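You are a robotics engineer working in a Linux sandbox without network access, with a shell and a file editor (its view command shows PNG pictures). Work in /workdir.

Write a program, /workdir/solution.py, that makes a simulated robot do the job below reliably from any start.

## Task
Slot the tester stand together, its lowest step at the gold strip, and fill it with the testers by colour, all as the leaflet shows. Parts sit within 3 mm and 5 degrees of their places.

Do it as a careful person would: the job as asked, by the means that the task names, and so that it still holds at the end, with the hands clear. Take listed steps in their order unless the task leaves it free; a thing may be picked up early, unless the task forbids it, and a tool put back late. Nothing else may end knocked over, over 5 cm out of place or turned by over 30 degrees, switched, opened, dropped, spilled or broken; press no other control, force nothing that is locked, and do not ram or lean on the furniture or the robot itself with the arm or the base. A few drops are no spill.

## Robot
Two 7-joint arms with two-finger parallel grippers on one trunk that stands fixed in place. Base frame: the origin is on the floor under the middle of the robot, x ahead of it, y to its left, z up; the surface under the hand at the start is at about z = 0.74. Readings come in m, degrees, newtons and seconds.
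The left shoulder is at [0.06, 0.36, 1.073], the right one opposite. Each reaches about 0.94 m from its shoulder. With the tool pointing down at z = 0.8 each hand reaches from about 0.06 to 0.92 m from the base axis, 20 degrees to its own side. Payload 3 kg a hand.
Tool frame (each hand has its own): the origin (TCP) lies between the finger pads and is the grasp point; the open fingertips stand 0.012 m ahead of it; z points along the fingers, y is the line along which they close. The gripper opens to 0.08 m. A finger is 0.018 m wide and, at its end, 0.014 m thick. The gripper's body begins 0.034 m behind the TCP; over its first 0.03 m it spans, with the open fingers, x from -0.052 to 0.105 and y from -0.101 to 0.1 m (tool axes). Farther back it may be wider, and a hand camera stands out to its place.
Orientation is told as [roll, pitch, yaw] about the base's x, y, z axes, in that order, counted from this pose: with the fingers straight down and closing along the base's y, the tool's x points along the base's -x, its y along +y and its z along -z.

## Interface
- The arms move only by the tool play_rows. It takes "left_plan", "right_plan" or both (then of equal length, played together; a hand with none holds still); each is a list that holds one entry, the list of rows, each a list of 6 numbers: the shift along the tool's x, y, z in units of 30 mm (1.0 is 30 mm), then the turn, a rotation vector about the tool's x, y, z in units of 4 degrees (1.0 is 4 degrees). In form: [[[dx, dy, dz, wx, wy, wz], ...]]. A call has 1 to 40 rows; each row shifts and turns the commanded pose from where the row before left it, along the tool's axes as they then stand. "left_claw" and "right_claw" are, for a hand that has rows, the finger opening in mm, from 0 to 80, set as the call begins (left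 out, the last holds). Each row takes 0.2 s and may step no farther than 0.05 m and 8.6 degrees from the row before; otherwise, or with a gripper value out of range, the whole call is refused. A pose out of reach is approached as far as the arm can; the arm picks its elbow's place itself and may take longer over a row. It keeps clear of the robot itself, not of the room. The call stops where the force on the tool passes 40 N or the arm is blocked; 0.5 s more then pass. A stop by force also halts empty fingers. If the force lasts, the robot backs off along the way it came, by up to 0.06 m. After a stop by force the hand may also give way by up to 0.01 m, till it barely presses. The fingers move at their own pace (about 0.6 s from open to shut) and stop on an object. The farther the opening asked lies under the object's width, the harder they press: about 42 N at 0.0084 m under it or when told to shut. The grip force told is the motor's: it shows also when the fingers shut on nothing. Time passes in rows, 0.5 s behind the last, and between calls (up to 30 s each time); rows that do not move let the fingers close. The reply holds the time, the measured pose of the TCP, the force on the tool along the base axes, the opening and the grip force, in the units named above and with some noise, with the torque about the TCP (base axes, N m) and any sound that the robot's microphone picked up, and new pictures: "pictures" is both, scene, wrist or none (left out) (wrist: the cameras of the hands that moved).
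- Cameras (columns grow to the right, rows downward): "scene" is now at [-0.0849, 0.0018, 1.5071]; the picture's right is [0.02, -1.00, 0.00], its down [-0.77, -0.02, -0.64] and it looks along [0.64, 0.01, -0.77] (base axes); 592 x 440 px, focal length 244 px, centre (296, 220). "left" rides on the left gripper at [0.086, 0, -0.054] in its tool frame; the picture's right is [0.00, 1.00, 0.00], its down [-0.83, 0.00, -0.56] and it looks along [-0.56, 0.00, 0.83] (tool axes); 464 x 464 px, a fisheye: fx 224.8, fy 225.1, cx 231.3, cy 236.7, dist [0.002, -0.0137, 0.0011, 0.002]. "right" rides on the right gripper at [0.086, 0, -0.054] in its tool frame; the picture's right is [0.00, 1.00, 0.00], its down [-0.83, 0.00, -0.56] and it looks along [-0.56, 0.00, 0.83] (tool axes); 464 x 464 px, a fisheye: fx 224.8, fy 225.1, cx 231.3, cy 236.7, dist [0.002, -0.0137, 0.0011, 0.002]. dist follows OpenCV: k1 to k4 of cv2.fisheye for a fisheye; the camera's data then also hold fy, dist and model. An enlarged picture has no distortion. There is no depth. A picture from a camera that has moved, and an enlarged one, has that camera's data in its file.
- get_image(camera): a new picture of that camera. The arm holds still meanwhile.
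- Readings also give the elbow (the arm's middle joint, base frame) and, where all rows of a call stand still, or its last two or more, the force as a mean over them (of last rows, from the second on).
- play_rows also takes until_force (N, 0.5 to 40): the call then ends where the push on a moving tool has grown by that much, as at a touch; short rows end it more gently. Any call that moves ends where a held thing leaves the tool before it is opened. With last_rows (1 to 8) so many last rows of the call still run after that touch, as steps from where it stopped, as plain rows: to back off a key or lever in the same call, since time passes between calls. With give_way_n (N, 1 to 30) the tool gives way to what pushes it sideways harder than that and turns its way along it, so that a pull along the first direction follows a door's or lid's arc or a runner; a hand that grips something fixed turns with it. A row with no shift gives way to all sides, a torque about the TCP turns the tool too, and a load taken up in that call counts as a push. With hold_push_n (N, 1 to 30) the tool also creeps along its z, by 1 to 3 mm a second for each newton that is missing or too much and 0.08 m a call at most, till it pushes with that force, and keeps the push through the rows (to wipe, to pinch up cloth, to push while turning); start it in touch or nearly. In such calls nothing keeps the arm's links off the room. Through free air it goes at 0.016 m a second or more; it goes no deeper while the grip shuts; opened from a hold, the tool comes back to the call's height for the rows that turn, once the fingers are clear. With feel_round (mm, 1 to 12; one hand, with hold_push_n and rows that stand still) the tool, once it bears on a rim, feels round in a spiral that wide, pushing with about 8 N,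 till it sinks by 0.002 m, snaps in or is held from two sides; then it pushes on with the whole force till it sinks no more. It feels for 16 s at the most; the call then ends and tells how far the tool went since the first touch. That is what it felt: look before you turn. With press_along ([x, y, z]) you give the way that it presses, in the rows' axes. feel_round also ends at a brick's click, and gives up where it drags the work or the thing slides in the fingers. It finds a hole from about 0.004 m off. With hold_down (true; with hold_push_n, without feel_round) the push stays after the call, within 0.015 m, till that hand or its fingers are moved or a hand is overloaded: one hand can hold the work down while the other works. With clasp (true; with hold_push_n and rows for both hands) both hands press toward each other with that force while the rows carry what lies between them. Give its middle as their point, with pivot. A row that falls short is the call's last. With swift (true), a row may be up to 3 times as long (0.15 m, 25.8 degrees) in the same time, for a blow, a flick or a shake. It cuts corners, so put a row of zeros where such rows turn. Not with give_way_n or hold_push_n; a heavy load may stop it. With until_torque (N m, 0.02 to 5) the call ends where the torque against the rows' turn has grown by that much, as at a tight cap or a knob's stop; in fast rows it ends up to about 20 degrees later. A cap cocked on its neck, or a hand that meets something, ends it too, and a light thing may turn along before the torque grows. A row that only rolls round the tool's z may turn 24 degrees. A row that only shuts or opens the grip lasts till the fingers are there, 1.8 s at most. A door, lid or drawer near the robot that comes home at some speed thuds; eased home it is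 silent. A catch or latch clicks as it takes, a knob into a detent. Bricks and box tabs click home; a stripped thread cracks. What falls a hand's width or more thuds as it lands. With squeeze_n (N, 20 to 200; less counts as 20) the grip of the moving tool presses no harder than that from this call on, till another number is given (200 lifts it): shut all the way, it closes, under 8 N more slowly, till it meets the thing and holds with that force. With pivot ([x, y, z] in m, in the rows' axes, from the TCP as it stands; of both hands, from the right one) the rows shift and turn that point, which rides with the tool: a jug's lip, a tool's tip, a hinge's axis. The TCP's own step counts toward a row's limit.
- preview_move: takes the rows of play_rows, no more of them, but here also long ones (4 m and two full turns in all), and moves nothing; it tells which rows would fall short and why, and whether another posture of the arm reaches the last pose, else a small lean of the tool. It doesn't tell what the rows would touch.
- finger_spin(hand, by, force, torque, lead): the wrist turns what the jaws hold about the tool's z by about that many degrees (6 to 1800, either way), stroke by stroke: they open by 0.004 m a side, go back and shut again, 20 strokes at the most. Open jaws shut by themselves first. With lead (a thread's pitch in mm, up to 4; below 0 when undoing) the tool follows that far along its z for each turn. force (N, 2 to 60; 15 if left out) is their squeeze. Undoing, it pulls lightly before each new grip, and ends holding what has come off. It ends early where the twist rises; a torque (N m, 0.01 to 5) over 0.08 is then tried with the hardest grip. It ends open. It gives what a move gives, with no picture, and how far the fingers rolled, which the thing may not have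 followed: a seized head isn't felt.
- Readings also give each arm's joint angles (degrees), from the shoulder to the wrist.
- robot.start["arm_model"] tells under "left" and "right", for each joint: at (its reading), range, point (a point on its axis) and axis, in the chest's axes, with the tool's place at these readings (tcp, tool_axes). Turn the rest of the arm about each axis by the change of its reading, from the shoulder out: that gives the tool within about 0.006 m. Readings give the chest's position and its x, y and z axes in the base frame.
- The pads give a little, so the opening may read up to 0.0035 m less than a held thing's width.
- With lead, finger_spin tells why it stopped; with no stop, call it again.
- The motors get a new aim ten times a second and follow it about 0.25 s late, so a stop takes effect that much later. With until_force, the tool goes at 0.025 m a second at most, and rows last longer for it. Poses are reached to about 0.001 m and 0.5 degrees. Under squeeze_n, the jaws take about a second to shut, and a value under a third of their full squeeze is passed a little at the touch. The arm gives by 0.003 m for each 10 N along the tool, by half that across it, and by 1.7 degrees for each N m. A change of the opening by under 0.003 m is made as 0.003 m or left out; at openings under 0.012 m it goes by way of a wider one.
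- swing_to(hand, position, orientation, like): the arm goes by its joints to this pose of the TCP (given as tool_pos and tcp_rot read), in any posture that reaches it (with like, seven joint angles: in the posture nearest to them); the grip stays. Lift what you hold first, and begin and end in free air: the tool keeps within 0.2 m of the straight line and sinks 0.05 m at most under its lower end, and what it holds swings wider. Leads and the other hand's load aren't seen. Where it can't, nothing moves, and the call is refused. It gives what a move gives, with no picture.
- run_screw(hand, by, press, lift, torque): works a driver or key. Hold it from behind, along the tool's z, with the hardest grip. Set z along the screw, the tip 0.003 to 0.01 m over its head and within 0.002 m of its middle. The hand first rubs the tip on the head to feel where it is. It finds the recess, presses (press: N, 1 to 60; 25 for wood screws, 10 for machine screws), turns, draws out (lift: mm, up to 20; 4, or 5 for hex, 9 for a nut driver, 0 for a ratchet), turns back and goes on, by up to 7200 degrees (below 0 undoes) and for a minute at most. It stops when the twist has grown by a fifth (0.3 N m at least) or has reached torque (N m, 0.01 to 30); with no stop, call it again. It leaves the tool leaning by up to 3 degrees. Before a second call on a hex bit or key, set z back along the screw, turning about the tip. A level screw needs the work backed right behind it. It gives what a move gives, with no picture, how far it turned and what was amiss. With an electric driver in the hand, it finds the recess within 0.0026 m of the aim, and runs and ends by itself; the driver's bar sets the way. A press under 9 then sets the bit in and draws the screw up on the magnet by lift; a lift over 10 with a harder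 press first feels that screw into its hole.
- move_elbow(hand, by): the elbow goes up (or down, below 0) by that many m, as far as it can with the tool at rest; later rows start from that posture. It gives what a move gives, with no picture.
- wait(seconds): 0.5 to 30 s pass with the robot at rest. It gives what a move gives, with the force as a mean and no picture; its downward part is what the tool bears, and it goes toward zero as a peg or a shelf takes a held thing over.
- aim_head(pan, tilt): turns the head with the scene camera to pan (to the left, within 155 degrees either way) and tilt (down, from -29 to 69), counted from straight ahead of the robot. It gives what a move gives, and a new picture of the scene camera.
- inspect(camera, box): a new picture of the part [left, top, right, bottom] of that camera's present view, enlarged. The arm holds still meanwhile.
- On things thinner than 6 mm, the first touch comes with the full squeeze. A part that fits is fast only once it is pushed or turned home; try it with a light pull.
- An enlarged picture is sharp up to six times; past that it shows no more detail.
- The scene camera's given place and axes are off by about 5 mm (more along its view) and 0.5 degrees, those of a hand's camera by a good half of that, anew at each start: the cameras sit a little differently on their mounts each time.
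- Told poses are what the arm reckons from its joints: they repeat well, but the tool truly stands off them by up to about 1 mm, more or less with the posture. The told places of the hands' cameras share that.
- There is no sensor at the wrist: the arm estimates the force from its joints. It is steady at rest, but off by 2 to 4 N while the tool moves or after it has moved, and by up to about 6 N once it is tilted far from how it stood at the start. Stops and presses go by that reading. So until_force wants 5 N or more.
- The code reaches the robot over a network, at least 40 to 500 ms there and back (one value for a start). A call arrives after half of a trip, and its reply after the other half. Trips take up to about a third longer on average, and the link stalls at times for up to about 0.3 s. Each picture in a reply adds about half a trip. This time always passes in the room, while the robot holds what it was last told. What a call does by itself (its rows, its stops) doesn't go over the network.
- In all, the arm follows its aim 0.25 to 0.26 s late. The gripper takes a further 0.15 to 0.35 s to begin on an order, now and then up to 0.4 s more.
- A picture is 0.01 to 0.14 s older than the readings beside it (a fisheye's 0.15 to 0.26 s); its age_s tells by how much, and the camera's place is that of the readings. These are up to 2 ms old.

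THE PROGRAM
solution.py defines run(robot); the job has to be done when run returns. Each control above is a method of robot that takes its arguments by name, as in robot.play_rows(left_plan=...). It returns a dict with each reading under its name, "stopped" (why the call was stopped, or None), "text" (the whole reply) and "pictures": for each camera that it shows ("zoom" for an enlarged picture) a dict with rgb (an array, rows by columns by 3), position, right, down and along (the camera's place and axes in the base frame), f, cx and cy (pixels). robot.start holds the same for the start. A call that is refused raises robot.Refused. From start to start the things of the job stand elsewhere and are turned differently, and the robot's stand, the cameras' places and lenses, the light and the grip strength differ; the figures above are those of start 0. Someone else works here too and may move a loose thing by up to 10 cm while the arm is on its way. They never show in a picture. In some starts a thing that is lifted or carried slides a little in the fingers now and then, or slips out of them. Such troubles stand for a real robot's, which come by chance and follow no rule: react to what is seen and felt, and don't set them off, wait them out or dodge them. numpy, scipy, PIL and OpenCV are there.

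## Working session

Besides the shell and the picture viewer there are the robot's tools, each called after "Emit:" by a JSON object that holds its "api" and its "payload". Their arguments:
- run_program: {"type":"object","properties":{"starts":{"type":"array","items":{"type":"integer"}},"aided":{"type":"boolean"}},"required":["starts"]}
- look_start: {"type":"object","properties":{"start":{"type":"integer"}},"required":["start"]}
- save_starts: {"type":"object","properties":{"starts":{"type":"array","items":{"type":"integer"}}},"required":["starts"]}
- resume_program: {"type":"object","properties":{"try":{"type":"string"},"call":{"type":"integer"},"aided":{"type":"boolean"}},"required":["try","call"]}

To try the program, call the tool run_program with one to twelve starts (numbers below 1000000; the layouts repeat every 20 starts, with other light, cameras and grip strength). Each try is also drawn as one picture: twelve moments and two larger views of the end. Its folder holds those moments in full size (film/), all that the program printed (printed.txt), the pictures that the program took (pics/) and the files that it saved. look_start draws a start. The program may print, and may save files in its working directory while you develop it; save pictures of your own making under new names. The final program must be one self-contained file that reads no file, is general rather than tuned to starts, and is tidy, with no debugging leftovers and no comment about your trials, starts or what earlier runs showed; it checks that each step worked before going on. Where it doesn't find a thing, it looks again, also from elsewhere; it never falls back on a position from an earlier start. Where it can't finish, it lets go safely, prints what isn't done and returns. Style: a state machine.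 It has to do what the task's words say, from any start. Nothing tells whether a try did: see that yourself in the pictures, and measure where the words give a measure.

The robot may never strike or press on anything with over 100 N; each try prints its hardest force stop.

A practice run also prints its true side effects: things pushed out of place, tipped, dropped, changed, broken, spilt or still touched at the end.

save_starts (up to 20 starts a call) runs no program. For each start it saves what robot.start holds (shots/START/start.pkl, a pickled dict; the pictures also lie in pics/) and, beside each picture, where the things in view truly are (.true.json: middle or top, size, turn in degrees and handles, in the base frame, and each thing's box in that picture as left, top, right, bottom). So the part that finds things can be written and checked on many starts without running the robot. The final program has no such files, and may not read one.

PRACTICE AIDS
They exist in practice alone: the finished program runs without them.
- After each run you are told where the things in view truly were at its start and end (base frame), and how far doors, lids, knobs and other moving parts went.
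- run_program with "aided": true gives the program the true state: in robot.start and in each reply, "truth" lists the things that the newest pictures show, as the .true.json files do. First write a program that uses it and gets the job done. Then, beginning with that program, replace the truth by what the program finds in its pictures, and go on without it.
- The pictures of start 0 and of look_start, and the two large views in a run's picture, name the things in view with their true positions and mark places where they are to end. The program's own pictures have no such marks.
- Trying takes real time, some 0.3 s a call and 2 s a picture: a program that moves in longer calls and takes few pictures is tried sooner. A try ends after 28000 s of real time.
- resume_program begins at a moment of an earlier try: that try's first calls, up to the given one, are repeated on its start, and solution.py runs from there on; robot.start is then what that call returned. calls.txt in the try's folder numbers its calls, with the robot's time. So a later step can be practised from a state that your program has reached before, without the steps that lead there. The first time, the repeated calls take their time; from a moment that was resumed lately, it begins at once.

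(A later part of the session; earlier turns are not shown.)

View /workdir/tmp/m.png

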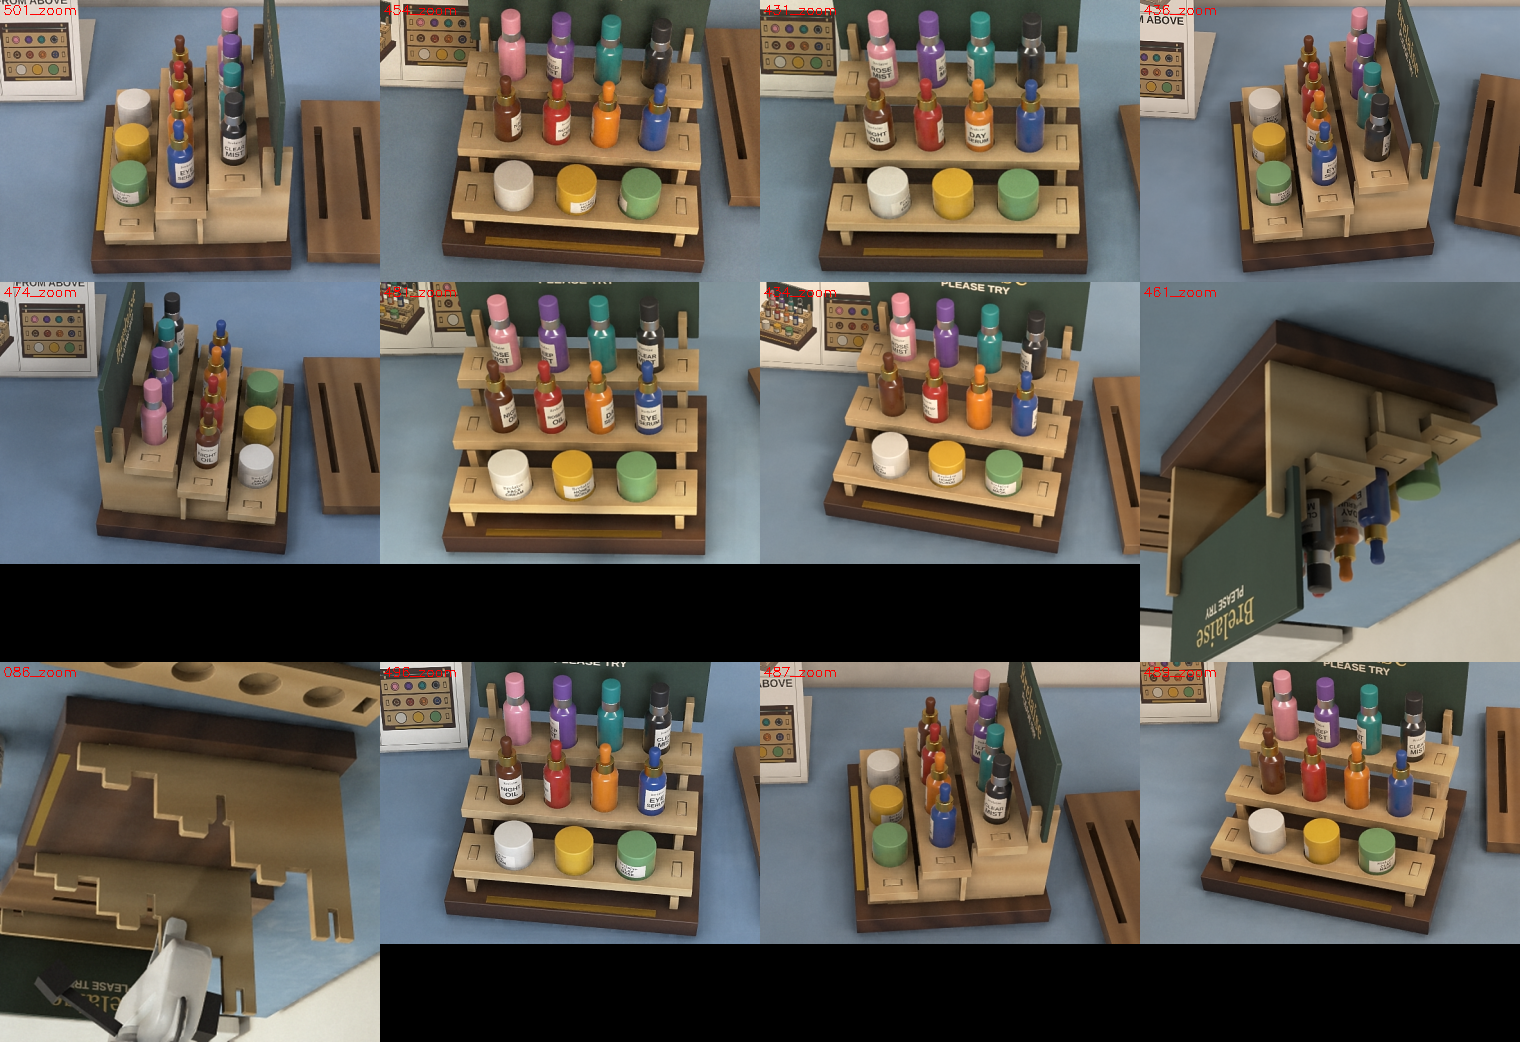

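```bash
cd /workdir; cp -r src tmp/src_ctx21a; cat src/30_kinematics.py src/40_arms.py
```

```text
# ---------------------------------------------------------------------------------------------------
# The hand and the arm as geometry
# ---------------------------------------------------------------------------------------------------

DOWN = turn(y=180)  # the tool with its fingers straight down, closing along y, its camera toward -x
PALM = [box(-18, 18, -101, 101, -105, -34), box(-52, -18, -17, 17, -81, -45)]
CAMERA_AND_WRIST = [box(75, 110, -13, 13, -81, -47), box(18, 85, -13, 13, -102, -72), cylinder(90, -150, -108),
                    cylinder(50, -260, -150)]


def fingers(opening):
    return [box(-9, 9, side * opening / 2, side * (opening / 2 + thickness), *span)
            for side in (-1, 1) for thickness, span in ((14.5, (-12, 12)), (21, (-22, -12)), (26, (-34, -22)))]


@cache
def hand_skin(opening):
    return np.concatenate([solid.skin(7) for solid in fingers(opening)]
                          + [solid.skin(12) for solid in PALM + CAMERA_AND_WRIST])


def tool_pose(position, yaw=0.0, lean=0.0):
    """The tool pointing down, turned by yaw, with the hand leaning toward its camera's side."""
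    return shift(*position) @ turn(z=yaw) @ turn(y=-lean) @ DOWN


class Chain:
    """An arm's joints; works on many postures at once."""
    LIMB_RADIUS = 58

    def __init__(self, model, chest):
        self.rest = np.array(model["at"], float)
        self.axes = unit(model["axis"]) @ chest[:3, :3].T
        self.points = apply(chest, np.array(model["point"]) * 1000)
        self.low, self.high = np.array(model["range"], float).T
        axes = Rotation.from_matrix(np.array(model["tool_axes"]).T).as_matrix()
        self.tool = chest @ frame(np.array(model["tcp"]) * 1000, axes)
        self.shoulder = self.points[0]
        self.upper_arm = cylinder(165, -90, 340).moved(frame(self.shoulder))  # with the room kept free round it

    def forward(self, joints):
        """The tool's poses, and each joint's axis and point."""
        pose = np.tile(np.eye(4), (len(joints), 1, 1))
        axes, points = [], []
        for axis, point, angle in zip(self.axes, self.points, np.radians(joints - self.rest).T):
            axes.append(pose[:, :3, :3] @ axis)
            points.append(pose[:, :3, :3] @ point + pose[:, :3, 3])
            step = np.tile(np.eye(4), (len(joints), 1, 1))
            step[:, :3, :3] = Rotation.from_rotvec(angle[:, None] * axis).as_matrix()
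            step[:, :3, 3] = point - step[:, :3, :3] @ point
            pose = pose @ step
        return pose @ self.tool, np.stack(axes, 1), np.stack(points, 1)

    def limbs(self, joints):
        """The middles of balls that fill the forearm, with its bulge at one side of the wrist."""
        _, axes, points = self.forward(joints)
        line = points[:, 3, None] + (points[:, 4] - points[:, 3])[:, None] * np.linspace(0, 1, 7)[:, None]
        return np.concatenate([line, line[:, -2:] + 72 * np.sign(self.axes[0, 2]) * axes[:, 5, None]], 1)

    def limb_gaps(self, joints, solids):
        return clearance(self.limbs(joints), solids) - self.LIMB_RADIUS

    def first_guess(self, poses):
        """Elbow-up postures that face the poses, with the last joint turned to suit them."""
        offset = poses[:, :3, 3] - 200 * poses[:, :3, 2] - self.shoulder
        joints = np.tile([0.0, 25, 0, 95, 0, 60, 0], (len(poses), 1))
        joints[:, 0] = np.degrees(np.arctan2(offset[:, 1], offset[:, 0])) * np.sign(self.axes[0, 2])
        tools, axes, _ = self.forward(joints)
        across = np.cross(tools[:, :3, 1], poses[:, :3, 1])
        roll = np.arctan2((across * axes[:, 6]).sum(1), (tools[:, :3, 1] * poses[:, :3, 1]).sum(1))
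        joints[:, 6] = np.degrees(roll)
        return joints

    def solve(self, poses, guess=None):
        """Postures for the poses, upright or near the guess, and the room to the joints' ends; < 0 if out of reach."""
        poses = np.asarray(poses)
        joints = self.first_guess(poses) if guess is None else np.array(np.broadcast_to(guess, (len(poses), 7)))
        low = np.maximum(self.low, [-180, -180, -180, 30, -180, -180, -360])
        upright = np.array([0, 0, 0.25, 0, 0.05, 0, 0]) * (guess is None)
        middle = (self.low[6] + self.high[6]) / 2
        for step in range(30):
            if guess is None:
                joints[:, 6] = (joints[:, 6] - middle + 180) % 360 - 180 + middle
            tools, axes, points = self.forward(joints)
            twist = Rotation.from_matrix(poses[:, :3, :3] @ tools[:, :3, :3].transpose(0, 2, 1)).as_rotvec()
            error = np.c_[(poses[:, :3, 3] - tools[:, :3, 3]) / 300, twist]
            jacobian = np.concatenate([np.cross(axes, tools[:, None, :3, 3] - points) / 300, axes], 2)
            solver = jacobian @ np.linalg.inv(jacobian.transpose(0, 2, 1) @ jacobian + 0.002 * np.eye(6))
            crowding = np.maximum(low + 25 - joints, 0) - np.maximum(joints + 25 - self.high, 0)
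            wish = np.radians(0.8 * crowding - upright * joints)[..., None] * (step < 24)
            change = wish + solver @ (error[..., None] - jacobian.transpose(0, 2, 1) @ wish)
            joints += np.clip(np.degrees(change[..., 0]), -20, 20)
        room = np.minimum(joints - low, self.high - joints).min(1)
        return joints, np.where(np.abs(error).max(1) < 0.003, room, -99.0)

# ---------------------------------------------------------------------------------------------------
# Driving the robot
# ---------------------------------------------------------------------------------------------------

class Stopped(Exception):
    """A move that should have been free met something, or lost what it carried."""


class Link:
    """The robot's controls, and its latest readings."""

    def __init__(self, robot):
        self.robot, self.reply = robot, robot.start

    def call(self, control, **arguments):
        self.reply = getattr(self.robot, control)(**arguments)
        return self.reply

    def close_up(self, camera, whole, points, hand=()):
        """The part of a camera's whole view that shows the points, enlarged."""
        pixels = np.clip(whole.pixels(points), 0, whole.size)
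        reply = self.robot.inspect(camera=camera, box=[int(value) for value in (*pixels.min(0), *pixels.max(0))])
        return View(reply["pictures"]["zoom"], inverse(whole.told) @ whole.pose, hand)


class Arm:
    """One arm: its readings, its moves, its camera and what it holds."""

    def __init__(self, link, side):
        start = link.robot.start
        chest = frame(np.array(start["chest position"]) * 1000, np.array(start["chest axes"]).T)
        self.link, self.side, self.outward = link, side, 1 if side == "left" else -1
        self.chain = Chain(start["arm_model"][side], chest)
        self.aim = self.pose
        self.camera_correction = np.eye(4)

    def reading(self, name):
        return np.array(self.link.reply[f"{self.side}_{name}"], float)

    @property
    def pose(self):
        axes = Rotation.from_euler("xyz", self.reading("tcp_rot"), degrees=True).as_matrix()
        return frame(self.reading("tool_pos") * 1000, axes) @ DOWN

    @property
    def joints(self):
        return self.reading("joint angles")

    @property
    def gap(self):
        return float(self.reading("finger_gap")) * 1000

    @property
    def is_empty(self):
        """Whether the fingers have shut on nothing."""
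        return self.gap < 2

    @property
    def solids(self):
        """The hand and the forearm."""
        limbs = [Solid(frame(middle), np.full(3, 50.0)) for middle in self.chain.limbs(self.joints[None])[0]]
        return moved(fingers(self.gap) + PALM + CAMERA_AND_WRIST, self.pose) + limbs

    def play(self, rows, opening=None, **options):
        """Play rows of changes in mm and degrees; tells whether they ran to their end."""
        if opening is not None:
            options[f"{self.side}_claw"] = float(opening)
        rows = (np.array(rows) / (30, 30, 30, 4, 4, 4)).tolist()
        return not self.link.call("play_rows", **{f"{self.side}_plan": [rows]}, **options)["stopped"]

    def glide(self, *poses, step=45, rest=0, **options):
        """Go through the poses in straight lines; with until_force, tells whether the tool met nothing."""
        rows, here = [], self.aim
        for pose in poses:
            change = change_of(inverse(here) @ pose)
            count = int(max(np.linalg.norm(change[:3]) / step, np.linalg.norm(change[3:]) / 8)) + 1
            stations = [nudge(change * k / count) for k in range(count + 1)]
            rows += [change_of(inverse(a) @ b) for a, b in zip(stations, stations[1:])]
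            here = pose
        rows += [np.zeros(6)] * rest
        through = all(self.play(rows[k:k + 40], **options) for k in range(0, len(rows), 40))
        self.note_arrival(here)
        if not through and "until_force" not in options:
            raise Stopped(self.link.reply["stopped"])
        return through

    def set_fingers(self, opening):
        """Open or shut the fingers; tells whether they got there without a stop."""
        through = self.play([np.zeros(6)], opening)
        self.aim = self.aim if through else self.pose
        return through

    def feel_for_pocket(self):
        """Push down lightly and feel round till the held thing sinks in."""
        self.play([np.zeros(6)] * 3, hold_push_n=10, feel_round=3, press_along=(-self.aim[2, :3]).tolist())
        self.aim = self.pose

    def drag(self, way, push):
        """Press the fingertips on what they touch, and draw it along the way (x, y) in short steps."""
        goal = self.pose[:2, 3] + way
        for _ in range(int(np.linalg.norm(way) / 8) + 12):
            force, left = self.reading("contact_force")[2], goal - self.pose[:2, 3]
            if left @ unit(way) < 3:
                break
            along = unit(left) * min(np.linalg.norm(left), 8) * (force > 0.7 * push)
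            step = np.r_[along, np.clip((force - push) / 3.5, -5, 2)]
            self.aim = shift(*step) @ self.aim
            if not self.play([np.r_[step @ self.aim[:3, :3] / 3, 0, 0, 0]] * 3):
                raise Stopped(self.link.reply["stopped"])
        self.glide(raised(self.pose, 3), raised(self.pose, 20), step=6)

    def swing(self, poses, joints):
        """Go by the joints to the last of the poses, in free air; through them in rows if the robot finds no way."""
        end = poses[-1]
        angles = Rotation.from_matrix((end @ inverse(DOWN))[:3, :3]).as_euler("xyz", degrees=True)
        try:
            self.link.call("swing_to", hand=self.side, position=(end[:3, 3] / 1000).tolist(),
                           orientation=angles.tolist(), like=np.array(joints).tolist())
            self.note_arrival(end)
        except self.link.robot.Refused:
            self.glide(*poses)
        if self.link.reply["stopped"] or distance(self.pose, end) > 10:
            raise Stopped(self.link.reply["stopped"])

    def note_arrival(self, pose):
        """Rows go on from the pose last commanded, unless the tool was kept from it."""
        miss = change_of(inverse(pose) @ self.pose)
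        self.aim = pose if np.linalg.norm(miss[:3]) < 1.5 and np.linalg.norm(miss[3:]) < 0.8 else self.pose

    def look(self, *poses, **options):
        """Go through the poses, come to rest and take a picture."""
        self.glide(*poses, rest=2, pictures="wrist", **options)
        return View(self.link.reply["pictures"][self.side], self.camera_correction,
                    moved(fingers(self.gap) + PALM, self.pose))
```

```bash
cd /workdir && cat src/50_world.py
```

```text
# ---------------------------------------------------------------------------------------------------
# The things of the job, and where they are
# ---------------------------------------------------------------------------------------------------

# The leaflet's steps from the top one down, each from left to right as seen from the gold strip.
LEAFLET_ROWS = (
    ("spray", SPRAY, BOTTLE_POCKETS, ("pink", "purple", "teal", "black")),
    ("dropper", DROPPER, BOTTLE_POCKETS, ("brown", "red", "orange", "blue")),
    ("pot", POT, POT_POCKETS, ("white", "yellow", "green")),
)
TESTER_MATERIALS = {"black": "black sign", "brown": "brown walnut"}
POCKET_FLOOR = 4
SEATED_WITHIN = 5.5  # the most that any point of a seated thing may seem to stand too high
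UPRIGHT_WITHIN = 7   # and the most that it may seem to lean
MOST_FAILURES = 12   # for one thing


@dataclass
class Grip:
    tool: np.ndarray  # the tool's pose in the thing's frame
    width: float      # the gap between the fingers when they hold it
    opening: float    # the gap while they go round it
    cost: float = 0.0
    lying: bool = False  # whether it is for a thing on its side, or bottom up

    @property
    def release(self):
        return self.width + (6 if self.lying else 8)

    def squared(self, local):
        """A thing's pose in the fingers, set midway between the pads and square to them."""
        return nudge(change_of(local @ self.tool) * (1, 0, 1, 0, 1, 0)) @ inverse(self.tool)


@dataclass(eq=False)
class Thing:
    name: str
    shape: Shape
    looks: Looks = None
    grips: list = ()
    turns: tuple = (0,)       # turns about its upright axis that leave it the same
    seat: np.ndarray = None   # its place on the plinth
    depth: float = 0.0        # how far it slides down into that place
    bite: float = 0.0         # the last stretch of that, over which it can no longer catch
    supports: tuple = ()      # the things that take it there
    entry: tuple = ()         # poses, counted from the seat, by which it goes in
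    most_tilt: float = 45.0   # beyond this it counts as lying, and needs a grip for that
    parent: object = None     # the plinth, the rack or the arm that bears it; None on the table
    local: np.ndarray = None  # its pose on the parent; None while it is not found
    fallen: Looks = None      # how a tester shows on its side
    grip: Grip = None         # how the fingers hold it
    grasped: np.ndarray = None  # its pose in the fingers when they shut, or after it last slid in them
    lost_at: np.ndarray = None  # its last pose before it went missing
    failures: int = 0         # steps with it that went wrong
    lost_after: int = 0       # how many of them came before it last went missing
    bad_plans: tuple = ()     # the plans of those steps
    catches: int = 0          # times that it caught on its way in

    @property
    def pose(self):
        return self.local if self.parent is None else self.parent.pose @ self.local

    @property
    def surroundings(self):
        return apply(self.pose, 1.1 * self.shape.skin)

    @property
    def is_round(self):
        return isinstance(self.shape, Turned)

    @property
    def is_lying(self):
        return tilt_of(self.pose) > self.most_tilt

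    @property
    def upright_grips(self):
        return [grip for grip in self.grips if not grip.lying]

    def picks(self, grip):
        """The tool's poses for a grip, one for each of the thing's turns."""
        return [self.pose @ turn(z=yaw) @ grip.tool for yaw in self.turns]

    def set(self, pose, parent=None):
        self.parent, self.local = parent, pose if parent is None else inverse(parent.pose) @ pose

    def hold(self, arm, grip, pose):
        self.parent, self.grip = arm, grip
        self.local = self.grasped = grip.squared(inverse(arm.pose) @ pose)

    def forget(self):
        self.lost_at, self.lost_after = self.pose, self.failures
        self.parent = self.local = None

    def height_over(self, pose, goal):
        """How far the thing at pose stands over the goal, at its worst point."""
        points = np.zeros((1, 3)) if self.is_round else self.shape.skin
        return float((apply(pose, points) - apply(goal, points))[:, 2].max())

    def is_seated_at(self, pose):
        """Whether a thing that was put in its seat stands right at the measured pose."""
        return self.height_over(pose, self.pose) < SEATED_WITHIN and tilt_of(pose) < UPRIGHT_WITHIN


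def corner_first(along, height, tilt):
    """A cheek tipped over the front corner of its tenon."""
    return shift(along - 80, 0, height - 14) @ turn(y=-tilt) @ shift(80, 0, 14)


def cheek_grips():
    """By its faces from above; on its side, aslant by the edges of its post."""
    grips = [Grip(tool_pose((along, 0, height), yaw, lean), 9, 26, cost) for along, height, yaw, lean, cost in (
        (31, 64, 0, 20, 0), (24, 70, 0, 11, 0.5), (24, 76, 0, 20, 1.2), (24, 76, 0, 30, 1.4), (24, 76, 180, -24, 1.6))]
    for height, side, way, lean in product((107, 126), (1, -1), (1, -1), (25, 45)):
        tool = shift(87, 0, height) @ turn(x=-side * 90) @ tool_pose((0, 0, 11.6), way * side * 90, way * lean)
        grips.append(Grip(tool, 30, 44, lean / 200, lying=True))
    return grips


def brace_grips():
    """By its faces from above; on its side, by its edges."""
    grips = [Grip(tool_pose((-50, 0, 30), 0, lean), 6, 24, abs(lean) / 50) for lean in (0, 12, -10)]
    by_edges = [shift(-70, side * 10.2, 20) @ turn(x=-side * 90) @ DOWN for side in (1, -1)]
    return grips + [Grip(tool, 40, 54, lying=True) for tool in by_edges]


def shelf_grips(webs):
    """By the web between two pockets; bottom up, by its edges."""
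    grips = [Grip(tool_pose((x, 0, 17.2), 90), 26.5, 35, abs(x) / 100) for x in webs]
    return grips + [Grip(shift(x, 0, -1.5), 54, 68, abs(x) / 100, lying=True) for x in (0, -40, 40)]


def make_parts(plinth):
    """The stand's parts, in the order in which they go on."""
    # The corner dips into the slot and slides up to its end; then the rest of the tenon is sure to fit.
    entry = (corner_first(4, 20, 4), corner_first(4, 8, 4), corner_first(-1.2, 8, 4), corner_first(-1.2, 7, 0))
    cheeks = tuple(Thing(f"{side} cheek", CHEEK, grips=cheek_grips(), seat=shift(x, 5) @ turn(z=90),
                         depth=14, bite=10, supports=(plinth,), entry=entry, most_tilt=10)
                   for side, x in (("left", -CHEEK_X), ("right", CHEEK_X)))
    brace = Thing("cross brace", BRACE, grips=brace_grips(), turns=(0, 180), seat=shift(0, 10, 12),
                  depth=40, bite=16, supports=cheeks)
    sign = Thing("header sign", SIGN, grips=[Grip(tool_pose((-55, 0, 89), 0, 20), 6, 24)], turns=(0, 180),
                 seat=shift(0, 92, 99), depth=36, bite=10, supports=cheeks)
    shelves = []
    for name, (middle, height) in zip(("pot shelf", "middle shelf", "top shelf"), STEPS):
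        shape, webs = (POT_SHELF, (-32, 32)) if name == "pot shelf" else (BOTTLE_SHELF, (0, -50, 50))
        shelves.append(Thing(name, shape, shelf_looks(shape), shelf_grips(webs), turns=(0, 180),
                             seat=shift(0, middle + 5, height), depth=12, bite=8, supports=cheeks, most_tilt=90))
    return [*cheeks, brace, *shelves, sign]


def tester_grips(shape):
    """By the cap from above; on its side, aslant by the cap, or straight down by its body, foot or cap."""
    (height, width), slants = ((31, 39.5), (36, 48)) if shape is POT else ((71, 18.5), (45, 55))
    grips = [Grip(tool_pose((x, 0, height), 0, lean), width, width + 13, cost)
             for x, lean, cost in ((0, 20, 0), (0, 28, 0.2), (0, 10, 0.25), (0, 0, 0.5), (-5, 45, 1.6), (0, -35, 1.6))]
    cap, body = (-3, 0, height + 3 * (shape is POT)), 2 * shape.radius - 0.5
    grips += [Grip(tool_pose(cap, 0, lean), width, width + 13, lying=True) for lean in slants]
    places = [(19, body, 0)] if shape is POT else [(36, body, 0), (11, body, 0.6), (66, width, 0.6)]
    grips += [Grip(turn(z=roll) @ tool_pose((-5, 0, place), 0, 90) @ turn(z=way), size, size + 11, cost, lying=True)
              for (place, size, cost), way, roll in product(places, (0, 180), (0, 7.5))]
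    if shape is POT:
        grips += [Grip(tool_pose((0, 0, 20.5), 0, 90) @ turn(z=roll), 40.5, 54, 0.3, lying=True) for roll in (90, -90)]
    return grips


def make_testers(shelves):
    """The testers, in the order in which they go in."""
    testers = []
    for (kind, shape, pockets, colours), shelf in zip(LEAFLET_ROWS, shelves[::-1]):
        for x, colour in zip(pockets, colours):
            materials = TESTER_MATERIALS.get(colour, colour)
            testers.append(Thing(f"{colour} {kind}", shape, tester_looks(shape, materials), tester_grips(shape),
                                 turns=tuple(range(0, 360, 15)), seat=shelf.seat @ shift(x, 0, POCKET_FLOOR),
                                 depth=12 - POCKET_FLOOR, supports=(shelf,), fallen=lying_looks(shape, materials)))
    return testers


class World:
    """What is known of the table, kept up to date from the pictures."""

    def __init__(self):
        self.plinth = Thing("plinth", PLINTH, PLINTH_LOOKS)
        self.rack = Thing("rack", RACK, RACK_LOOKS)
        self.leaflet = Thing("leaflet", LEAFLET, LEAFLET_LOOKS)
        self.parts = make_parts(self.plinth)
        self.cheeks, self.brace, self.shelves, self.sign = self.parts[:2], self.parts[2], self.parts[3:6], self.parts[6]
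        self.racked = [*self.cheeks, self.brace, self.sign]
        self.testers = make_testers(self.shelves)
        self.things = [self.plinth, self.rack, self.leaflet] + self.parts + self.testers
        self.table = None  # the outline of the table's top

    def children(self, parent):
        return [thing for thing in self.things if thing.parent is parent and thing.local is not None]

    def missing(self):
        return [thing for thing in self.things if thing.local is None]

    def unseated(self):
        return [thing for thing in self.parts + self.testers if thing.parent is not self.plinth]

    def waiting(self):
        """What is still to be seated, in order; a tester that was given up doesn't hold up the others."""
        return [thing for thing in self.unseated() if not (thing.is_round and thing.failures >= MOST_FAILURES)]

    def sought(self):
        """The thing that has to be found before the work goes on, or None: the next one, or one that was dropped."""
        waiting = self.waiting()
        return next((thing for thing in waiting if thing.local is None and (thing is waiting[0] or thing.grip)), None)

    def held(self):
        return [thing for thing in self.things if isinstance(thing.parent, Arm)]

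    def note_losses(self):
        """Forget what has left the fingers, and a part that was found again but can't be got at."""
        for thing in self.held():
            if thing.parent.is_empty:
                thing.forget()
        for part in self.children(None) + self.children(self.rack):
            if part in self.parts and part.lost_at is not None and part.failures > part.lost_after + 3:
                part.forget()

    def frame_of(self, root):
        """The root with the flat parts that it bears."""
        return [root] + [child for child in self.children(root) if not child.is_round]

    def loose_testers(self):
        return [thing for thing in self.children(None) if thing.is_round]

    def solids(self, without=()):
        return [solid for thing in self.things if thing.local is not None and thing not in without
                for solid in moved(thing.shape.solids, thing.pose)]

    def on_table(self, points, margin):
        return all(cv2.pointPolygonTest(self.table, (float(x), float(y)), True) > margin for x, y, *_ in points)

    def area_round(self, pose, reach):
        return overlap(self.table, rectangle(-reach, reach, -reach, reach) + pose[:2, 3])

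    def fit_group(self, members, root, views, prior, jumps=2):
        """Measure the pose of root by the edges of members, which are root itself or things that it bears."""
        shape = Shape()
        for member in members:
            shape.add(member.shape, inverse(root.pose) @ member.pose)
        level = inverse(root.pose) @ shift(*root.pose[:3, 3]) @ turn(z=yaw_of(root.pose))
        return fit_pose(shape, views, root.pose, prior, self.solids(members), level, jumps)

    def measure(self, thing, views, within=5.0):
        """Measure a thing that stands on the table, with all that it bears."""
        if thing.is_round:
            return fit_pose(thing.shape, views, thing.pose, (within, within, 0, 0, 0, 0), self.solids([thing]))
        prior = (within, within, 0, 0, 0, 1 + within / 5)
        return self.fit_group(self.frame_of(thing), thing, views, prior, jumps=2 + (within > 10))

    def align(self, view):
        """Set a far camera right against the stand, for one picture."""
        fit = self.fit_group(self.frame_of(self.plinth), self.plinth, [view], (3, 3, 3, 0.1, 0.1, 0.2))
        if fit.quality > 0.5:
            view.pose = self.plinth.pose @ inverse(fit.pose) @ view.pose
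        return view

    def measure_seat(self, thing, seat, view):
        """Where a thing's seat is, judged by the parts that take it."""
        members = thing.supports if thing.is_round else self.frame_of(self.plinth)
        fit = self.fit_group(members, self.plinth, [view], (1.2, 1.2, 1.2, 0, 0, 0.3), jumps=1)
        return (fit.pose if fit.quality > 0.4 else self.plinth.pose) @ seat

    def measure_hold(self, thing, views):
        """Measure how a thing sits in the fingers; tells whether the pictures show it there."""
        arm, blockers, best = thing.parent, self.solids([thing]), None
        if arm.is_empty:
            return False
        start, pivot = arm.pose @ thing.grasped, inverse(thing.grasped)
        for drop, slide, twist in ((0, 1.2, 0.5), (6, 5, 2), (18, 5, 2), (6, 10, 14)):
            prior = (slide, 1, slide, 0.5, twist, 0.5)
            fit = fit_pose(thing.shape, views, raised(start, -drop), prior, blockers, pivot)
            if best is None or fit.beats(best):
                best = fit
            if best.quality > 0.85:
                break
        thing.set(best.pose, arm)
        square = thing.grip.squared(thing.local)
        if best.quality > 0.5 and (distance(best.pose, start) > 3 or angle_between(best.pose, start) > 1.5):
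            thing.grasped = square
        if len(views) > 1:  # how it lies across the fingers is for the hand's own camera to tell
            across = (0, 0.8, 0, 0.2, 0, 0.2)
            fit = fit_pose(thing.shape, views[:1], arm.pose @ square, across, blockers, inverse(square), jumps=1)
            thing.set(fit.pose, arm)
        return best.quality > 0.3

    def measure_seated(self, thing, views, seat):
        """Measure a thing that should be in its seat, but may be perched on it or lean out of it."""
        blockers, half = self.solids([thing]), thing.depth / 2
        fit = fit_pose(thing.shape, views, seat, (1.5, 1.5, 3, 1, 1, 1), blockers)
        others = []
        if fit.quality < 0.85:
            others += [fit_pose(thing.shape, views, raised(seat, half), (3, 3, half, 2, 3, 1), blockers, jumps=3)]
        if fit.quality < 0.6 and thing.is_round:
            leaning = [raised(seat, half) @ turn(*lean) for lean in circle(20, 8)]
            others += [fit_pose(thing.shape, views, start, (2, 2, 2, 5, 5, 0), blockers, jumps=3) for start in leaning]
        other = max(others, key=lambda other: other.quality, default=fit)
        return other if other.beats(fit) else fit

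    def note_perched(self, things, view):
        """Count seated things as loose again where they show lifted out of their seats; tells whether any does."""
        for thing in things:
            fit = self.measure_seated(thing, [view], thing.pose)
            if fit.quality > 0.55 and not thing.is_seated_at(fit.pose):
                thing.set(fit.pose)
        return any(thing.parent is not self.plinth for thing in things)

    def find(self, thing, views, near=None, upright=False):
        """Look for a thing on the table, or on its part near a pose; tells whether it was found."""
        if thing in self.racked:
            return thing.local is not None
        area = self.table if near is None else self.area_round(near, 150)
        blockers = self.solids([thing] + self.children(thing))
        found = thing.looks.find(views, blockers, area)
        if thing.fallen and not upright and (not found or found[0][0] < 0.6):
            found += [(0.85 * merit, pose) for merit, pose in thing.fallen.find(views, blockers, area)]
        if thing in self.shelves:
            found = [(merit, pose) for merit, pose in found if shelf_kind(views, pose) is thing.shape]
        merit, pose = max(found, key=lambda item: item[0], default=(0, None))
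        if merit < 0.3:
            return False
        thing.set(pose)
        if thing is self.rack:
            for part, (_, slot) in zip(self.racked, RACK_SLOTS):
                if part.local is None:
                    part.parent, part.local = thing, slot
        return True

    def landings(self, thing):
        """Where to look for a part that went missing or a tester that fell, before the whole table is searched."""
        if thing.lost_at is None or thing.is_round and thing.grip is None:
            return []
        return [thing.lost_at] + [self.rack.pose, self.plinth.pose] * (thing in self.racked)

    def find_dropped(self, thing, views, near):
        """Look for a thing near a pose, and at its seat; tells whether it was found."""
        seat = self.plinth.pose @ thing.seat
        if thing.is_round and (self.find(thing, views, near) or distance(near, seat) > 150):
            return thing.local is not None
        fit = self.measure_seated(thing, views, seat)
        if not thing.is_round:
            fit = self.measure_fallen(thing, views, near, fit)
        if fit and fit.quality > 0.45:
            thing.set(fit.pose, self.rack if self.gap_to_rack(thing, fit.pose) < 3 else None)
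        return thing.local is not None

    def gap_to_rack(self, thing, pose):
        """How far the thing at that pose is from the rack; below 0 where it reaches into it."""
        return clearance(apply(pose, thing.shape.skin), moved(RACK.solids, self.rack.pose))

    def measure_fallen(self, part, views, near, seated):
        """The best fit of a part that lies in any way near a pose, or the one at its seat; None if it doesn't show."""
        blockers = self.solids([part])
        clear, dull = ("sign black", "white grey wood") if part is self.sign else ("wood yellow", "rack")
        tints = ((clear, self.solids([part, self.plinth, self.rack])), (dull, blockers))
        table = box(*np.c_[self.table.min(0), self.table.max(0)].ravel(), TABLE_Z, TABLE_Z)
        clues = Clues(part.shape, views, near, tints, blockers, table)
        fits = [fit_pose(part.shape, views, start, (8, 6, 6, 6, 4, 4), blockers, clues.middle, jumps=3)
                for start in clues.likely_poses(6)]
        # It can reach into the rack only through a slot, and there it can't lean.
        fits = [fit for fit in fits if self.gap_to_rack(part, fit.pose) > -6 or abs(fit.pose[2, 1]) < 0.17]
        in_rack = [self.rack.pose @ slot @ shift(along, 0, abs(along) / 2) @ turn(y=-along / 4)
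                   for shape, slot in RACK_SLOTS if shape is part.shape for along in (0, 15, -15)]
        fits += [fit_pose(part.shape, views, start, (8, 2, 4, 3, 3, 1), blockers, jumps=3) for start in in_rack]
        return max((fit for fit in [seated, *fits] if clues.score(fit.pose) > 0.03), default=None,
                   key=lambda fit: fit.quality ** 2 * np.sqrt(fit.count * clues.score(fit.pose)))

    def track(self, thing, view, least_shown=0.0):
        """Follow a thing that stands on the table in a new picture; tells whether the picture shows it."""
        fit = self.measure(thing, [view])
        if fit.count < 25 or fit.shown < least_shown:
            return False
        standing_tester = thing.is_round and thing.pose[2, 3] < TABLE_Z + 10
        may_lie = standing_tester and thing.lost_at is not None and fit.quality < 0.8  # end-on, a pot seems to stand
        if may_lie or thing.is_round and thing.is_lying:
            return self.find(thing, [view], near=thing.pose)
        if distance(fit.pose, thing.pose) > 3 and not thing.is_round:  # one edge may have been taken for another
            unmoved = self.measure(thing, [view], within=1)
            fit = fit if fit.beats(unmoved) else unmoved
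        if fit.quality < 0.6 and not thing.is_round:
            wide = self.measure(thing, [view], within=16)
            fit = wide if wide.beats(fit) else fit
        if fit.quality < 0.75 and thing in self.shelves:  # one pocket may have been taken for the next
            fit = self.measure_all_round(thing, [view], fit)
        mistaken = standing_tester and thing.looks.score([view], fit.pose, self.solids([thing])) < 0.25  # by its colour
        if fit.quality > 0.5 and not mistaken:
            thing.set(fit.pose)
            return True
        if thing in (self.plinth, self.rack):
            return self.find_loaded(thing, [view], fit)
        if thing in self.racked:
            return fit.quality > 0.4
        return self.find(thing, [view], near=thing.pose, upright=fit.quality > 0.5)

    def measure_all_round(self, thing, views, here):
        """The best fit of a thing, with what it bears, all round its last place; here is its fit at that place."""
        former, blockers, fits = thing.pose, self.solids([thing] + self.children(thing)), []
        around = [shift(*offset) @ former for offset in np.r_[circle(40, 6), circle(80, 12)]]
        for start in around + [pose for _, pose in thing.looks.find(views, blockers, self.table)]:
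            thing.set(start)
            fits.append(self.measure(thing, views, within=20))
        thing.set(former)
        fits = [fit for fit in fits if not thing.shape.overlaps(fit.pose, blockers)]
        fit = max(fits, key=lambda fit: fit.quality ** 3 * fit.count, default=here)
        return fit if fit.quality > 0.55 and fit.beats(here) else here

    def find_loaded(self, base, views, here):
        """Look for the plinth or the rack, with what it bears; tells whether it was found."""
        fit = self.measure_all_round(base, views, here)
        if fit.quality > 0.4:
            base.set(fit.pose)
        return fit.quality > 0.4

    def track_around(self, point, view, target):
        """Follow the target and what stands near the point; tells whether the picture shows the target."""
        shown = self.track(target, view)
        for thing in self.children(None):
            if thing not in (target, self.leaflet) and np.linalg.norm(thing.pose[:2, 3] - point[:2]) < 200:
                self.track(thing, view, least_shown=0.7 if thing.is_round else 0.3)
        return shown
```

```bash
cd /workdir && cat src/60_planning.py
```

```text
# ---------------------------------------------------------------------------------------------------
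# Planning: which arm, which grip, which way
# ---------------------------------------------------------------------------------------------------

LEAST_ROOM = 5.0    # degrees to a joint's end
LEAST_GAP = 3.0     # between the hand and what it must not touch; less for a thing that is hard to get at
RULED_OUT = -99.0
HOOK_LEANS = (35, 24, 15)  # of the hand that draws the plinth; the more it leans, the deeper it hooks into the slot
SEAT_TURNS = {0: 0.0, 12: 0.15, -12: 0.15, 24: 0.4, -24: 0.4}  # a tester goes in with the camera toward the gold strip


def hook_pose(lean):
    """The leaning tool with its fingertips' edges sunk into a slot that is 10 wide and runs along y."""
    angle = np.radians(2 * lean)
    return tool_pose((5 * np.cos(angle), 0, -5 * np.sin(angle)), 0, -lean) @ shift(9, 0, -12)


@dataclass
class Plan:
    """One thing's way: the arm takes it, turned by turn, with the grip, and sets it at the goal."""
    thing: Thing
    arm: Arm
    grip: Grip
    turn: float
    goal: np.ndarray = None  # on the plinth if seating, else in the base frame
    seating: bool = False

    @property
    def pick(self):
        return self.thing.pose @ turn(z=self.turn) @ self.grip.tool

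    def likeness(self, arm, grip, yaw):
        """0 for another arm, 1 for the same arm, 2 if it also takes the thing in the same way."""
        return (arm is self.arm) * (1 + (grip is self.grip and abs(yaw - self.turn) < 40))


class Planner:
    def __init__(self, world, arms):
        self.world, self.arms = world, arms

    def room(self, arm, poses):
        """The joints' room at each pose and on the way down to it, and the postures there."""
        poses = np.array(poses)
        joints, room = arm.chain.solve(np.concatenate([poses, raised(poses, 120)]))
        return room.reshape(2, -1).min(0), joints[:len(poses)]

    def rate(self, arm, poses, opening, solids, failures=0):
        """How well the arm can work at each pose, from 0 to 2; far below 0 where it can't."""
        room, joints = self.room(arm, poses)
        merits, reached = np.full(len(room), RULED_OUT), room > LEAST_ROOM
        if reached.any():
            solids = solids + [other.chain.upper_arm for other in self.arms if other is not arm]
            skins = spread(hand_skin(opening), np.array(poses)[reached])
            gaps = np.minimum(clearance(skins, solids), arm.chain.limb_gaps(joints[reached], solids))
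            across = np.maximum(-np.array(poses)[reached, 1, 3] * arm.outward - 80, 0)
            merit = np.minimum(room[reached], 30) / 30 + np.minimum(gaps, 15) / 15 - across / 250
            clear = (gaps > max(0, LEAST_GAP - failures / 2)) & (skins[..., 2].min(1) > TABLE_Z)
            merits[reached] = np.where(clear, merit, RULED_OUT)
        return merits

    def seat_goals(self, thing):
        """The poses on the plinth in which a thing may be seated, with their costs."""
        if thing.is_round:
            return [(thing.seat @ turn(z=90 + yaw), cost) for yaw, cost in SEAT_TURNS.items()]
        return [(thing.seat @ turn(z=yaw), yaw / 600) for yaw in thing.turns]

    def plan(self, thing, arms, goals, seating=False, ignoring=()):
        """The best plan that brings a thing to one of the goals, or None."""
        solids = self.world.solids([thing, thing.parent, *ignoring, *self.world.held()])
        base = self.world.plinth.pose if seating else np.eye(4)
        best, best_merit = None, RULED_OUT / 2
        for arm in arms:
            for grip in [grip for grip in thing.grips if grip.lying == thing.is_lying]:
                picks = thing.picks(grip)
                takes = self.rate(arm, picks, grip.opening, solids, thing.failures)
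                takes -= [angle_between(arm.aim, pick) / 500 for pick in picks]
                takes -= [sum(bad.likeness(arm, grip, yaw) for bad in thing.bad_plans) * 0.3 for yaw in thing.turns]
                puts = np.zeros(1)
                if goals and takes.max() > RULED_OUT / 2:
                    puts = self.rate(arm, [base @ goal @ grip.tool for goal, _ in goals], grip.release, solids)
                    puts -= [cost for _, cost in goals]
                merit = takes.max() + puts.max() - grip.cost - distance(arm.aim, picks[0]) / 3000
                if merit > best_merit:
                    goal = goals[puts.argmax()][0] if goals else None
                    best, best_merit = Plan(thing, arm, grip, thing.turns[takes.argmax()], goal, seating), merit
        return best

    def plan_seating(self, thing, arms, ignoring=()):
        if thing.is_lying and not thing.is_round:  # first a cheek is stood on the table; others change hands
            return self.plan(thing, arms, self.spare_goals(thing) if thing.shape is CHEEK else [], ignoring=ignoring)
        return self.plan(thing, arms, self.seat_goals(thing), True, ignoring)

    def plan_held(self, thing, goals, seating):
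        """The best way to set a thing at one of the goals as it sits in the fingers, or None."""
        arm, grip = thing.parent, thing.grip
        base = self.world.plinth.pose if seating else np.eye(4)
        poses = [base @ goal @ inverse(thing.local) for goal, _ in goals]
        merits = self.rate(arm, poses, grip.release, self.world.solids(self.world.held())) - [cost for _, cost in goals]
        return Plan(thing, arm, grip, 0, goals[merits.argmax()][0], seating) if merits.max() > RULED_OUT / 2 else None

    def is_clear(self, plan):
        solids = self.world.solids([plan.thing, plan.thing.parent])
        return self.rate(plan.arm, [plan.pick], plan.grip.opening, solids, plan.thing.failures)[0] > RULED_OUT

    def hand_space(self, plan):
        """Points on the hand where the plan takes its thing, and where it seats it."""
        poses = [plan.pick] + ([self.world.plinth.pose @ plan.goal @ plan.grip.tool] if plan.seating else [])
        return spread(hand_skin(plan.grip.opening), np.array(poses)).reshape(-1, 3)

    def seating_room(self, thing, arm, bases):
        """The joints' room for seating a thing with the arm, at each pose of the plinth."""
        goals, grips = [goal for goal, _ in self.seat_goals(thing)], thing.upright_grips
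        if thing.is_round:
            goals, grips = goals[:1], grips[:1]
        elif thing.local is not None and thing.parent not in self.arms and not thing.is_lying:
            grips = [grip for grip in grips if self.room(arm, thing.picks(grip))[0].max() > LEAST_ROOM]
        if not grips:
            return np.full(len(bases), RULED_OUT)
        poses = [base @ goal @ grip.tool for base in bases for goal in goals for grip in grips]
        return self.room(arm, poses)[0].reshape(len(bases), -1).max(1)

    def can_seat(self, thing, arm):
        """Whether the arm can work at the thing's seat, once no loose tester is in the way."""
        world, grips = self.world, thing.upright_grips
        poses = [world.plinth.pose @ goal @ grip.tool for goal, _ in self.seat_goals(thing) for grip in grips]
        solids = world.solids([thing, *world.loose_testers(), *world.held()])
        return self.rate(arm, poses, grips[0].release, solids).max() > RULED_OUT

    def spare_spots(self, thing, keep_clear):
        """Free places on the table from where the thing can be taken again later, with their costs."""
        world = self.world
        spots = grid(np.arange(320, 720, 25), np.arange(-600, 601, 25), (0,) if thing.is_round else (0, 90))
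        spots = [shift(x, y, TABLE_Z) @ turn(z=yaw) for x, y, yaw in spots]
        width = 2 if thing.is_round and thing.is_lying else 1
        skins = spread(thing.shape.skin[::6] * (width, width, 0) + (0, 0, 15), np.array(spots))
        gaps = clearance(skins, world.solids([thing]))
        if len(keep_clear):
            gaps = np.minimum(gaps, cKDTree(keep_clear[:, :2]).query(skins[..., :2])[0].min(1))
        takers = [thing.parent] if thing is world.sign else [arm for arm in self.arms if self.can_seat(thing, arm)]
        reach = [min(distance(spot, frame(arm.chain.shoulder)) for arm in takers or self.arms) for spot in spots]
        tried = [bad.goal for bad in thing.bad_plans if bad.goal is not None and not bad.seating]
        costs = np.maximum(np.array(reach) - 700, 0) / 50 - np.minimum(gaps, 70) / 40
        costs += [np.interp(distance(spot, thing.pose), (0, 60, 800), (2, 0, 1)) for spot in spots]
        costs += [sum(2 * (distance(spot, goal) < 100) for goal in tried) for spot in spots]
        margin = 20 if thing.is_round else 70
        free = [i for i in np.argsort(costs) if gaps[i] > 22 and world.on_table(skins[i, ::4], margin)]
        return [(spots[i], costs[i]) for i in free[:40]]

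    def rests(self, thing):
        """The ways in which a thing can rest on the table, with their costs."""
        yaws = (0, 90, 180, 270) if thing.is_round else (0, 180)
        rests = [(shift(z=-thing.shape.skin[:, 2].min()) @ turn(z=yaw), 0) for yaw in yaws]
        if thing is self.world.brace:  # held by its edges, it can only be laid flat
            rests += [(shift(z=3) @ turn(z=yaw) @ turn(x=roll) @ shift(z=-20), 3) for yaw in yaws for roll in (90, -90)]
        if thing.is_round and thing.is_lying:  # one that can't be stood up yet is laid where it can
            rests += [(turn(z=yaw) @ thing.fallen.rest, 5) for yaw in range(0, 360, 45)]
        if thing.parent in self.arms:  # as a last resort, it is set down as it hangs in the fingers
            hang = frame(axes=thing.pose[:3, :3])
            rests += [(raised(hang, -apply(hang, thing.shape.skin)[:, 2].min()), 12)]
        return rests

    def spare_goals(self, thing, keep_clear=()):
        """The poses in which a thing may be set down on the table, with their costs."""
        spots, rests = self.spare_spots(thing, keep_clear), self.rests(thing)
        goals = [(spot @ rest, spot_cost + rest_cost) for spot, spot_cost in spots for rest, rest_cost in rests]
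        poses = np.array([goal for goal, _ in goals]).reshape(-1, 4, 4)
        again = np.array([thing.shape is CHEEK or thing.is_round and tilt_of(pose) > 45 for pose in poses], bool)
        eases = np.zeros(len(poses))
        if again.any():
            eases[again] = self.retaking(thing, poses[again])
        return [(goal, cost - ease) for (goal, cost), ease in zip(goals, eases)]

    def retaking(self, thing, poses):
        """How well a thing can be taken at each pose: a cheek to seat it, a lying tester to stand it up."""
        solids, merits = self.world.solids([thing, *self.world.held()]), [np.full(len(poses), -10.0)]
        seat = self.world.plinth.pose @ thing.seat
        for arm in self.arms:
            if thing.is_round:
                grips = [grip for grip in thing.grips if grip.lying][:1]
            else:
                grips = [grip for grip in thing.upright_grips if self.room(arm, [seat @ grip.tool])[0] > LEAST_ROOM]
            merits += [self.rate(arm, poses @ grip.tool, grip.opening, solids) - grip.cost for grip in grips]
        return np.max(merits, 0)

    def plinth_way(self, goal, hook=None):
        """Points that the plinth covers on its way to a pose, with the hand that draws it by the hook."""
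        start, points = self.world.plinth.pose, slab(-135, 135, -112, 112, -14, 15)
        poses = [shift(*(share * (goal - start)[:3, 3])) @ start for share in np.linspace(0, 1, 8)]
        if hook is not None:
            points = np.r_[points, apply(hook, hand_skin(80))]
        return spread(points, np.array(poses)).reshape(-1, 3)

    def workplace(self):
        """The nearest pose to which the plinth can be drawn so that all the seats are in reach; None if it is there."""
        world = self.world
        fixed = world.solids([world.plinth, *world.children(world.plinth), *world.testers])
        offsets = sorted(grid(np.arange(-300, 101, 20), np.arange(-160, 161, 20)), key=np.linalg.norm)
        bases = [shift(*offset) @ world.plinth.pose for offset in offsets]
        least = min(12.0, clearance(self.plinth_way(bases[0]), fixed) - 2)
        bases = bases[:1] + [base for base in bases[1:] if world.on_table(apply(base, border(135, 112, 0)[::5]), 5)
                             and clearance(self.plinth_way(base), fixed) > least]
        best, best_room = None, RULED_OUT
        for batch in [bases[:1]] + [bases[k:k + 25] for k in range(1, len(bases), 25)]:
            rooms = np.min([np.max([self.seating_room(thing, arm, batch) for arm in self.arms], 0)
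                            for thing in world.waiting()], 0)
            for base, room in zip(batch, rooms):
                if room > best_room + 1:
                    best, best_room = base, room
                if room > (LEAST_ROOM + 4 if base is bases[0] else LEAST_ROOM + 12):
                    return None if base is bases[0] else base
        return None if best is bases[0] else best

    def plan_drag(self, goal, arms):
        """The arm and the tool's pose on the plinth for drawing it to a pose by one of its slots, or two Nones."""
        plinth = self.world.plinth
        y = 5 + np.copysign(23, (inverse(plinth.pose) @ goal)[1, 3])  # a finger lies against the slot's leading end
        for lean, ignoring in product(HOOK_LEANS, ((), self.world.loose_testers())):
            hooks = np.array([shift(x, y) @ turn(z=yaw) @ hook_pose(lean)
                              for x in (-CHEEK_X, CHEEK_X) for yaw in (0, 180)])
            solids = self.world.solids([plinth, *ignoring])
            merits = np.array([sum(self.rate(arm, base @ hooks, 80, solids) for base in (plinth.pose, goal))
                               for arm in arms])
            arm, hook = np.unravel_index(merits.argmax(), merits.shape)
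            if merits.max() > RULED_OUT / 2:
                return arms[arm], hooks[hook]
        return None, None

    def meeting(self, part):
        """The pose at which a hand offers a part to the other one, such that their forearms don't cross."""
        outward, grip = part.parent.outward, part.grip
        yaw = 90 if not grip.lying else 30 if grip.tool[1, 3] * outward > 0 else 70
        attitude = turn(z=180) @ turn(x=-outward * 90) if part in self.world.shelves else turn(z=-outward * yaw)
        return shift(470, 0, 1020 if grip.lying else 960) @ attitude @ inverse(part.local)

    def viewpoint(self, arm, point, yaw, height):
        """A pose within reach from which the hand's camera, turned by yaw from the arm's bearing, sees the point."""
        way = np.array(point[:2]) - arm.chain.shoulder[:2]
        yaw += np.degrees(np.arctan2(way[1], way[0]))
        spots = [point[:2] - unit(way) * back for back in range(0, 400, 20)]
        poses = [tool_pose((*spot, TABLE_Z + height), yaw, -10) @ shift(x=-25) for spot in spots]
        return poses[int(np.argmax(np.minimum(self.rate(arm, poses, 80, self.world.solids()), 1.4)))]

    def route(self, arm, goal):
        """The lowest clear way over to the goal: the pose to rise to, and for each swing its poses and last posture."""
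        held = self.world.children(arm)
        loads = [apply(thing.local, thing.shape.skin) for thing in held]
        skin = np.concatenate([hand_skin(round(arm.gap))[::3], *loads])
        solids = self.world.solids(held)
        for other in self.arms:
            if other is not arm:
                solids += other.solids
        shares = np.linspace(0, 1, 25)
        best, best_gap = None, -np.inf
        for stations in self.ways(arm, goal):
            joints = np.concatenate([a + shares[:, None] * (b - a) for (_, a), (_, b) in zip(stations, stations[1:])])
            tools = arm.chain.forward(joints)[0]
            skins = spread(skin, tools)
            gaps = np.minimum(clearance(skins, solids), skins[..., 2].min(1) - TABLE_Z)
            gaps = np.minimum(gaps, arm.chain.limb_gaps(joints, solids))
            gap = (gaps - np.interp(np.linspace(0, 1, len(gaps)), (0, 0.2, 0.8, 1), (18, 35, 35, 18))).min()
            if gap > best_gap:
                best, best_gap = (stations, joints, tools), gap
            if gap > 0:
                break
        stations, joints, tools = best
        swings = []
        for first, (end, last) in zip(range(0, len(tools), 25), stations[1:]):
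            leg = tools[first:first + 25, :3, 3]
            strays = np.linalg.norm(leg - leg[0] - shares[:, None] * (leg[-1] - leg[0]), axis=1).max() > 150
            if strays or leg[:, 2].min() < min(leg[0, 2], leg[-1, 2]) - 35:
                swings.append((tools[first + 3:first + 13:3], joints[first + 12]))
                first += 12
            swings.append(([*tools[first + 3:first - first % 25 + 24:3], end], last))
        return stations[0][0], swings

    def ways(self, arm, goal):
        """Ever higher ways to the goal, straight or by way of the arm's own side, as lists of (pose, posture)."""
        heights = np.arange(min(arm.aim[2, 3], goal[2, 3]) // 25 * 25, 1250, 25)
        columns = []
        for pose, guess in ((arm.aim, arm.joints), (goal, None)):
            poses = [raised(pose, max(0, height - pose[2, 3])) for height in heights]
            joints, room = arm.chain.solve(poses, guess)
            highest = np.maximum.accumulate(np.where(room > 2, np.arange(len(poses)), 0))
            columns.append([(poses[k], joints[k]) for k in highest])
        for height, start, end in zip(heights, *columns):
            yield [start, end]
            if height > 1050:
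                hub = frame((420, 0.5 * arm.chain.shoulder[1], height), end[0][:3, :3])
                joints, room = arm.chain.solve([hub], end[1])
                if room[0] > 2:
                    yield [start, (hub, joints[0]), end]
```

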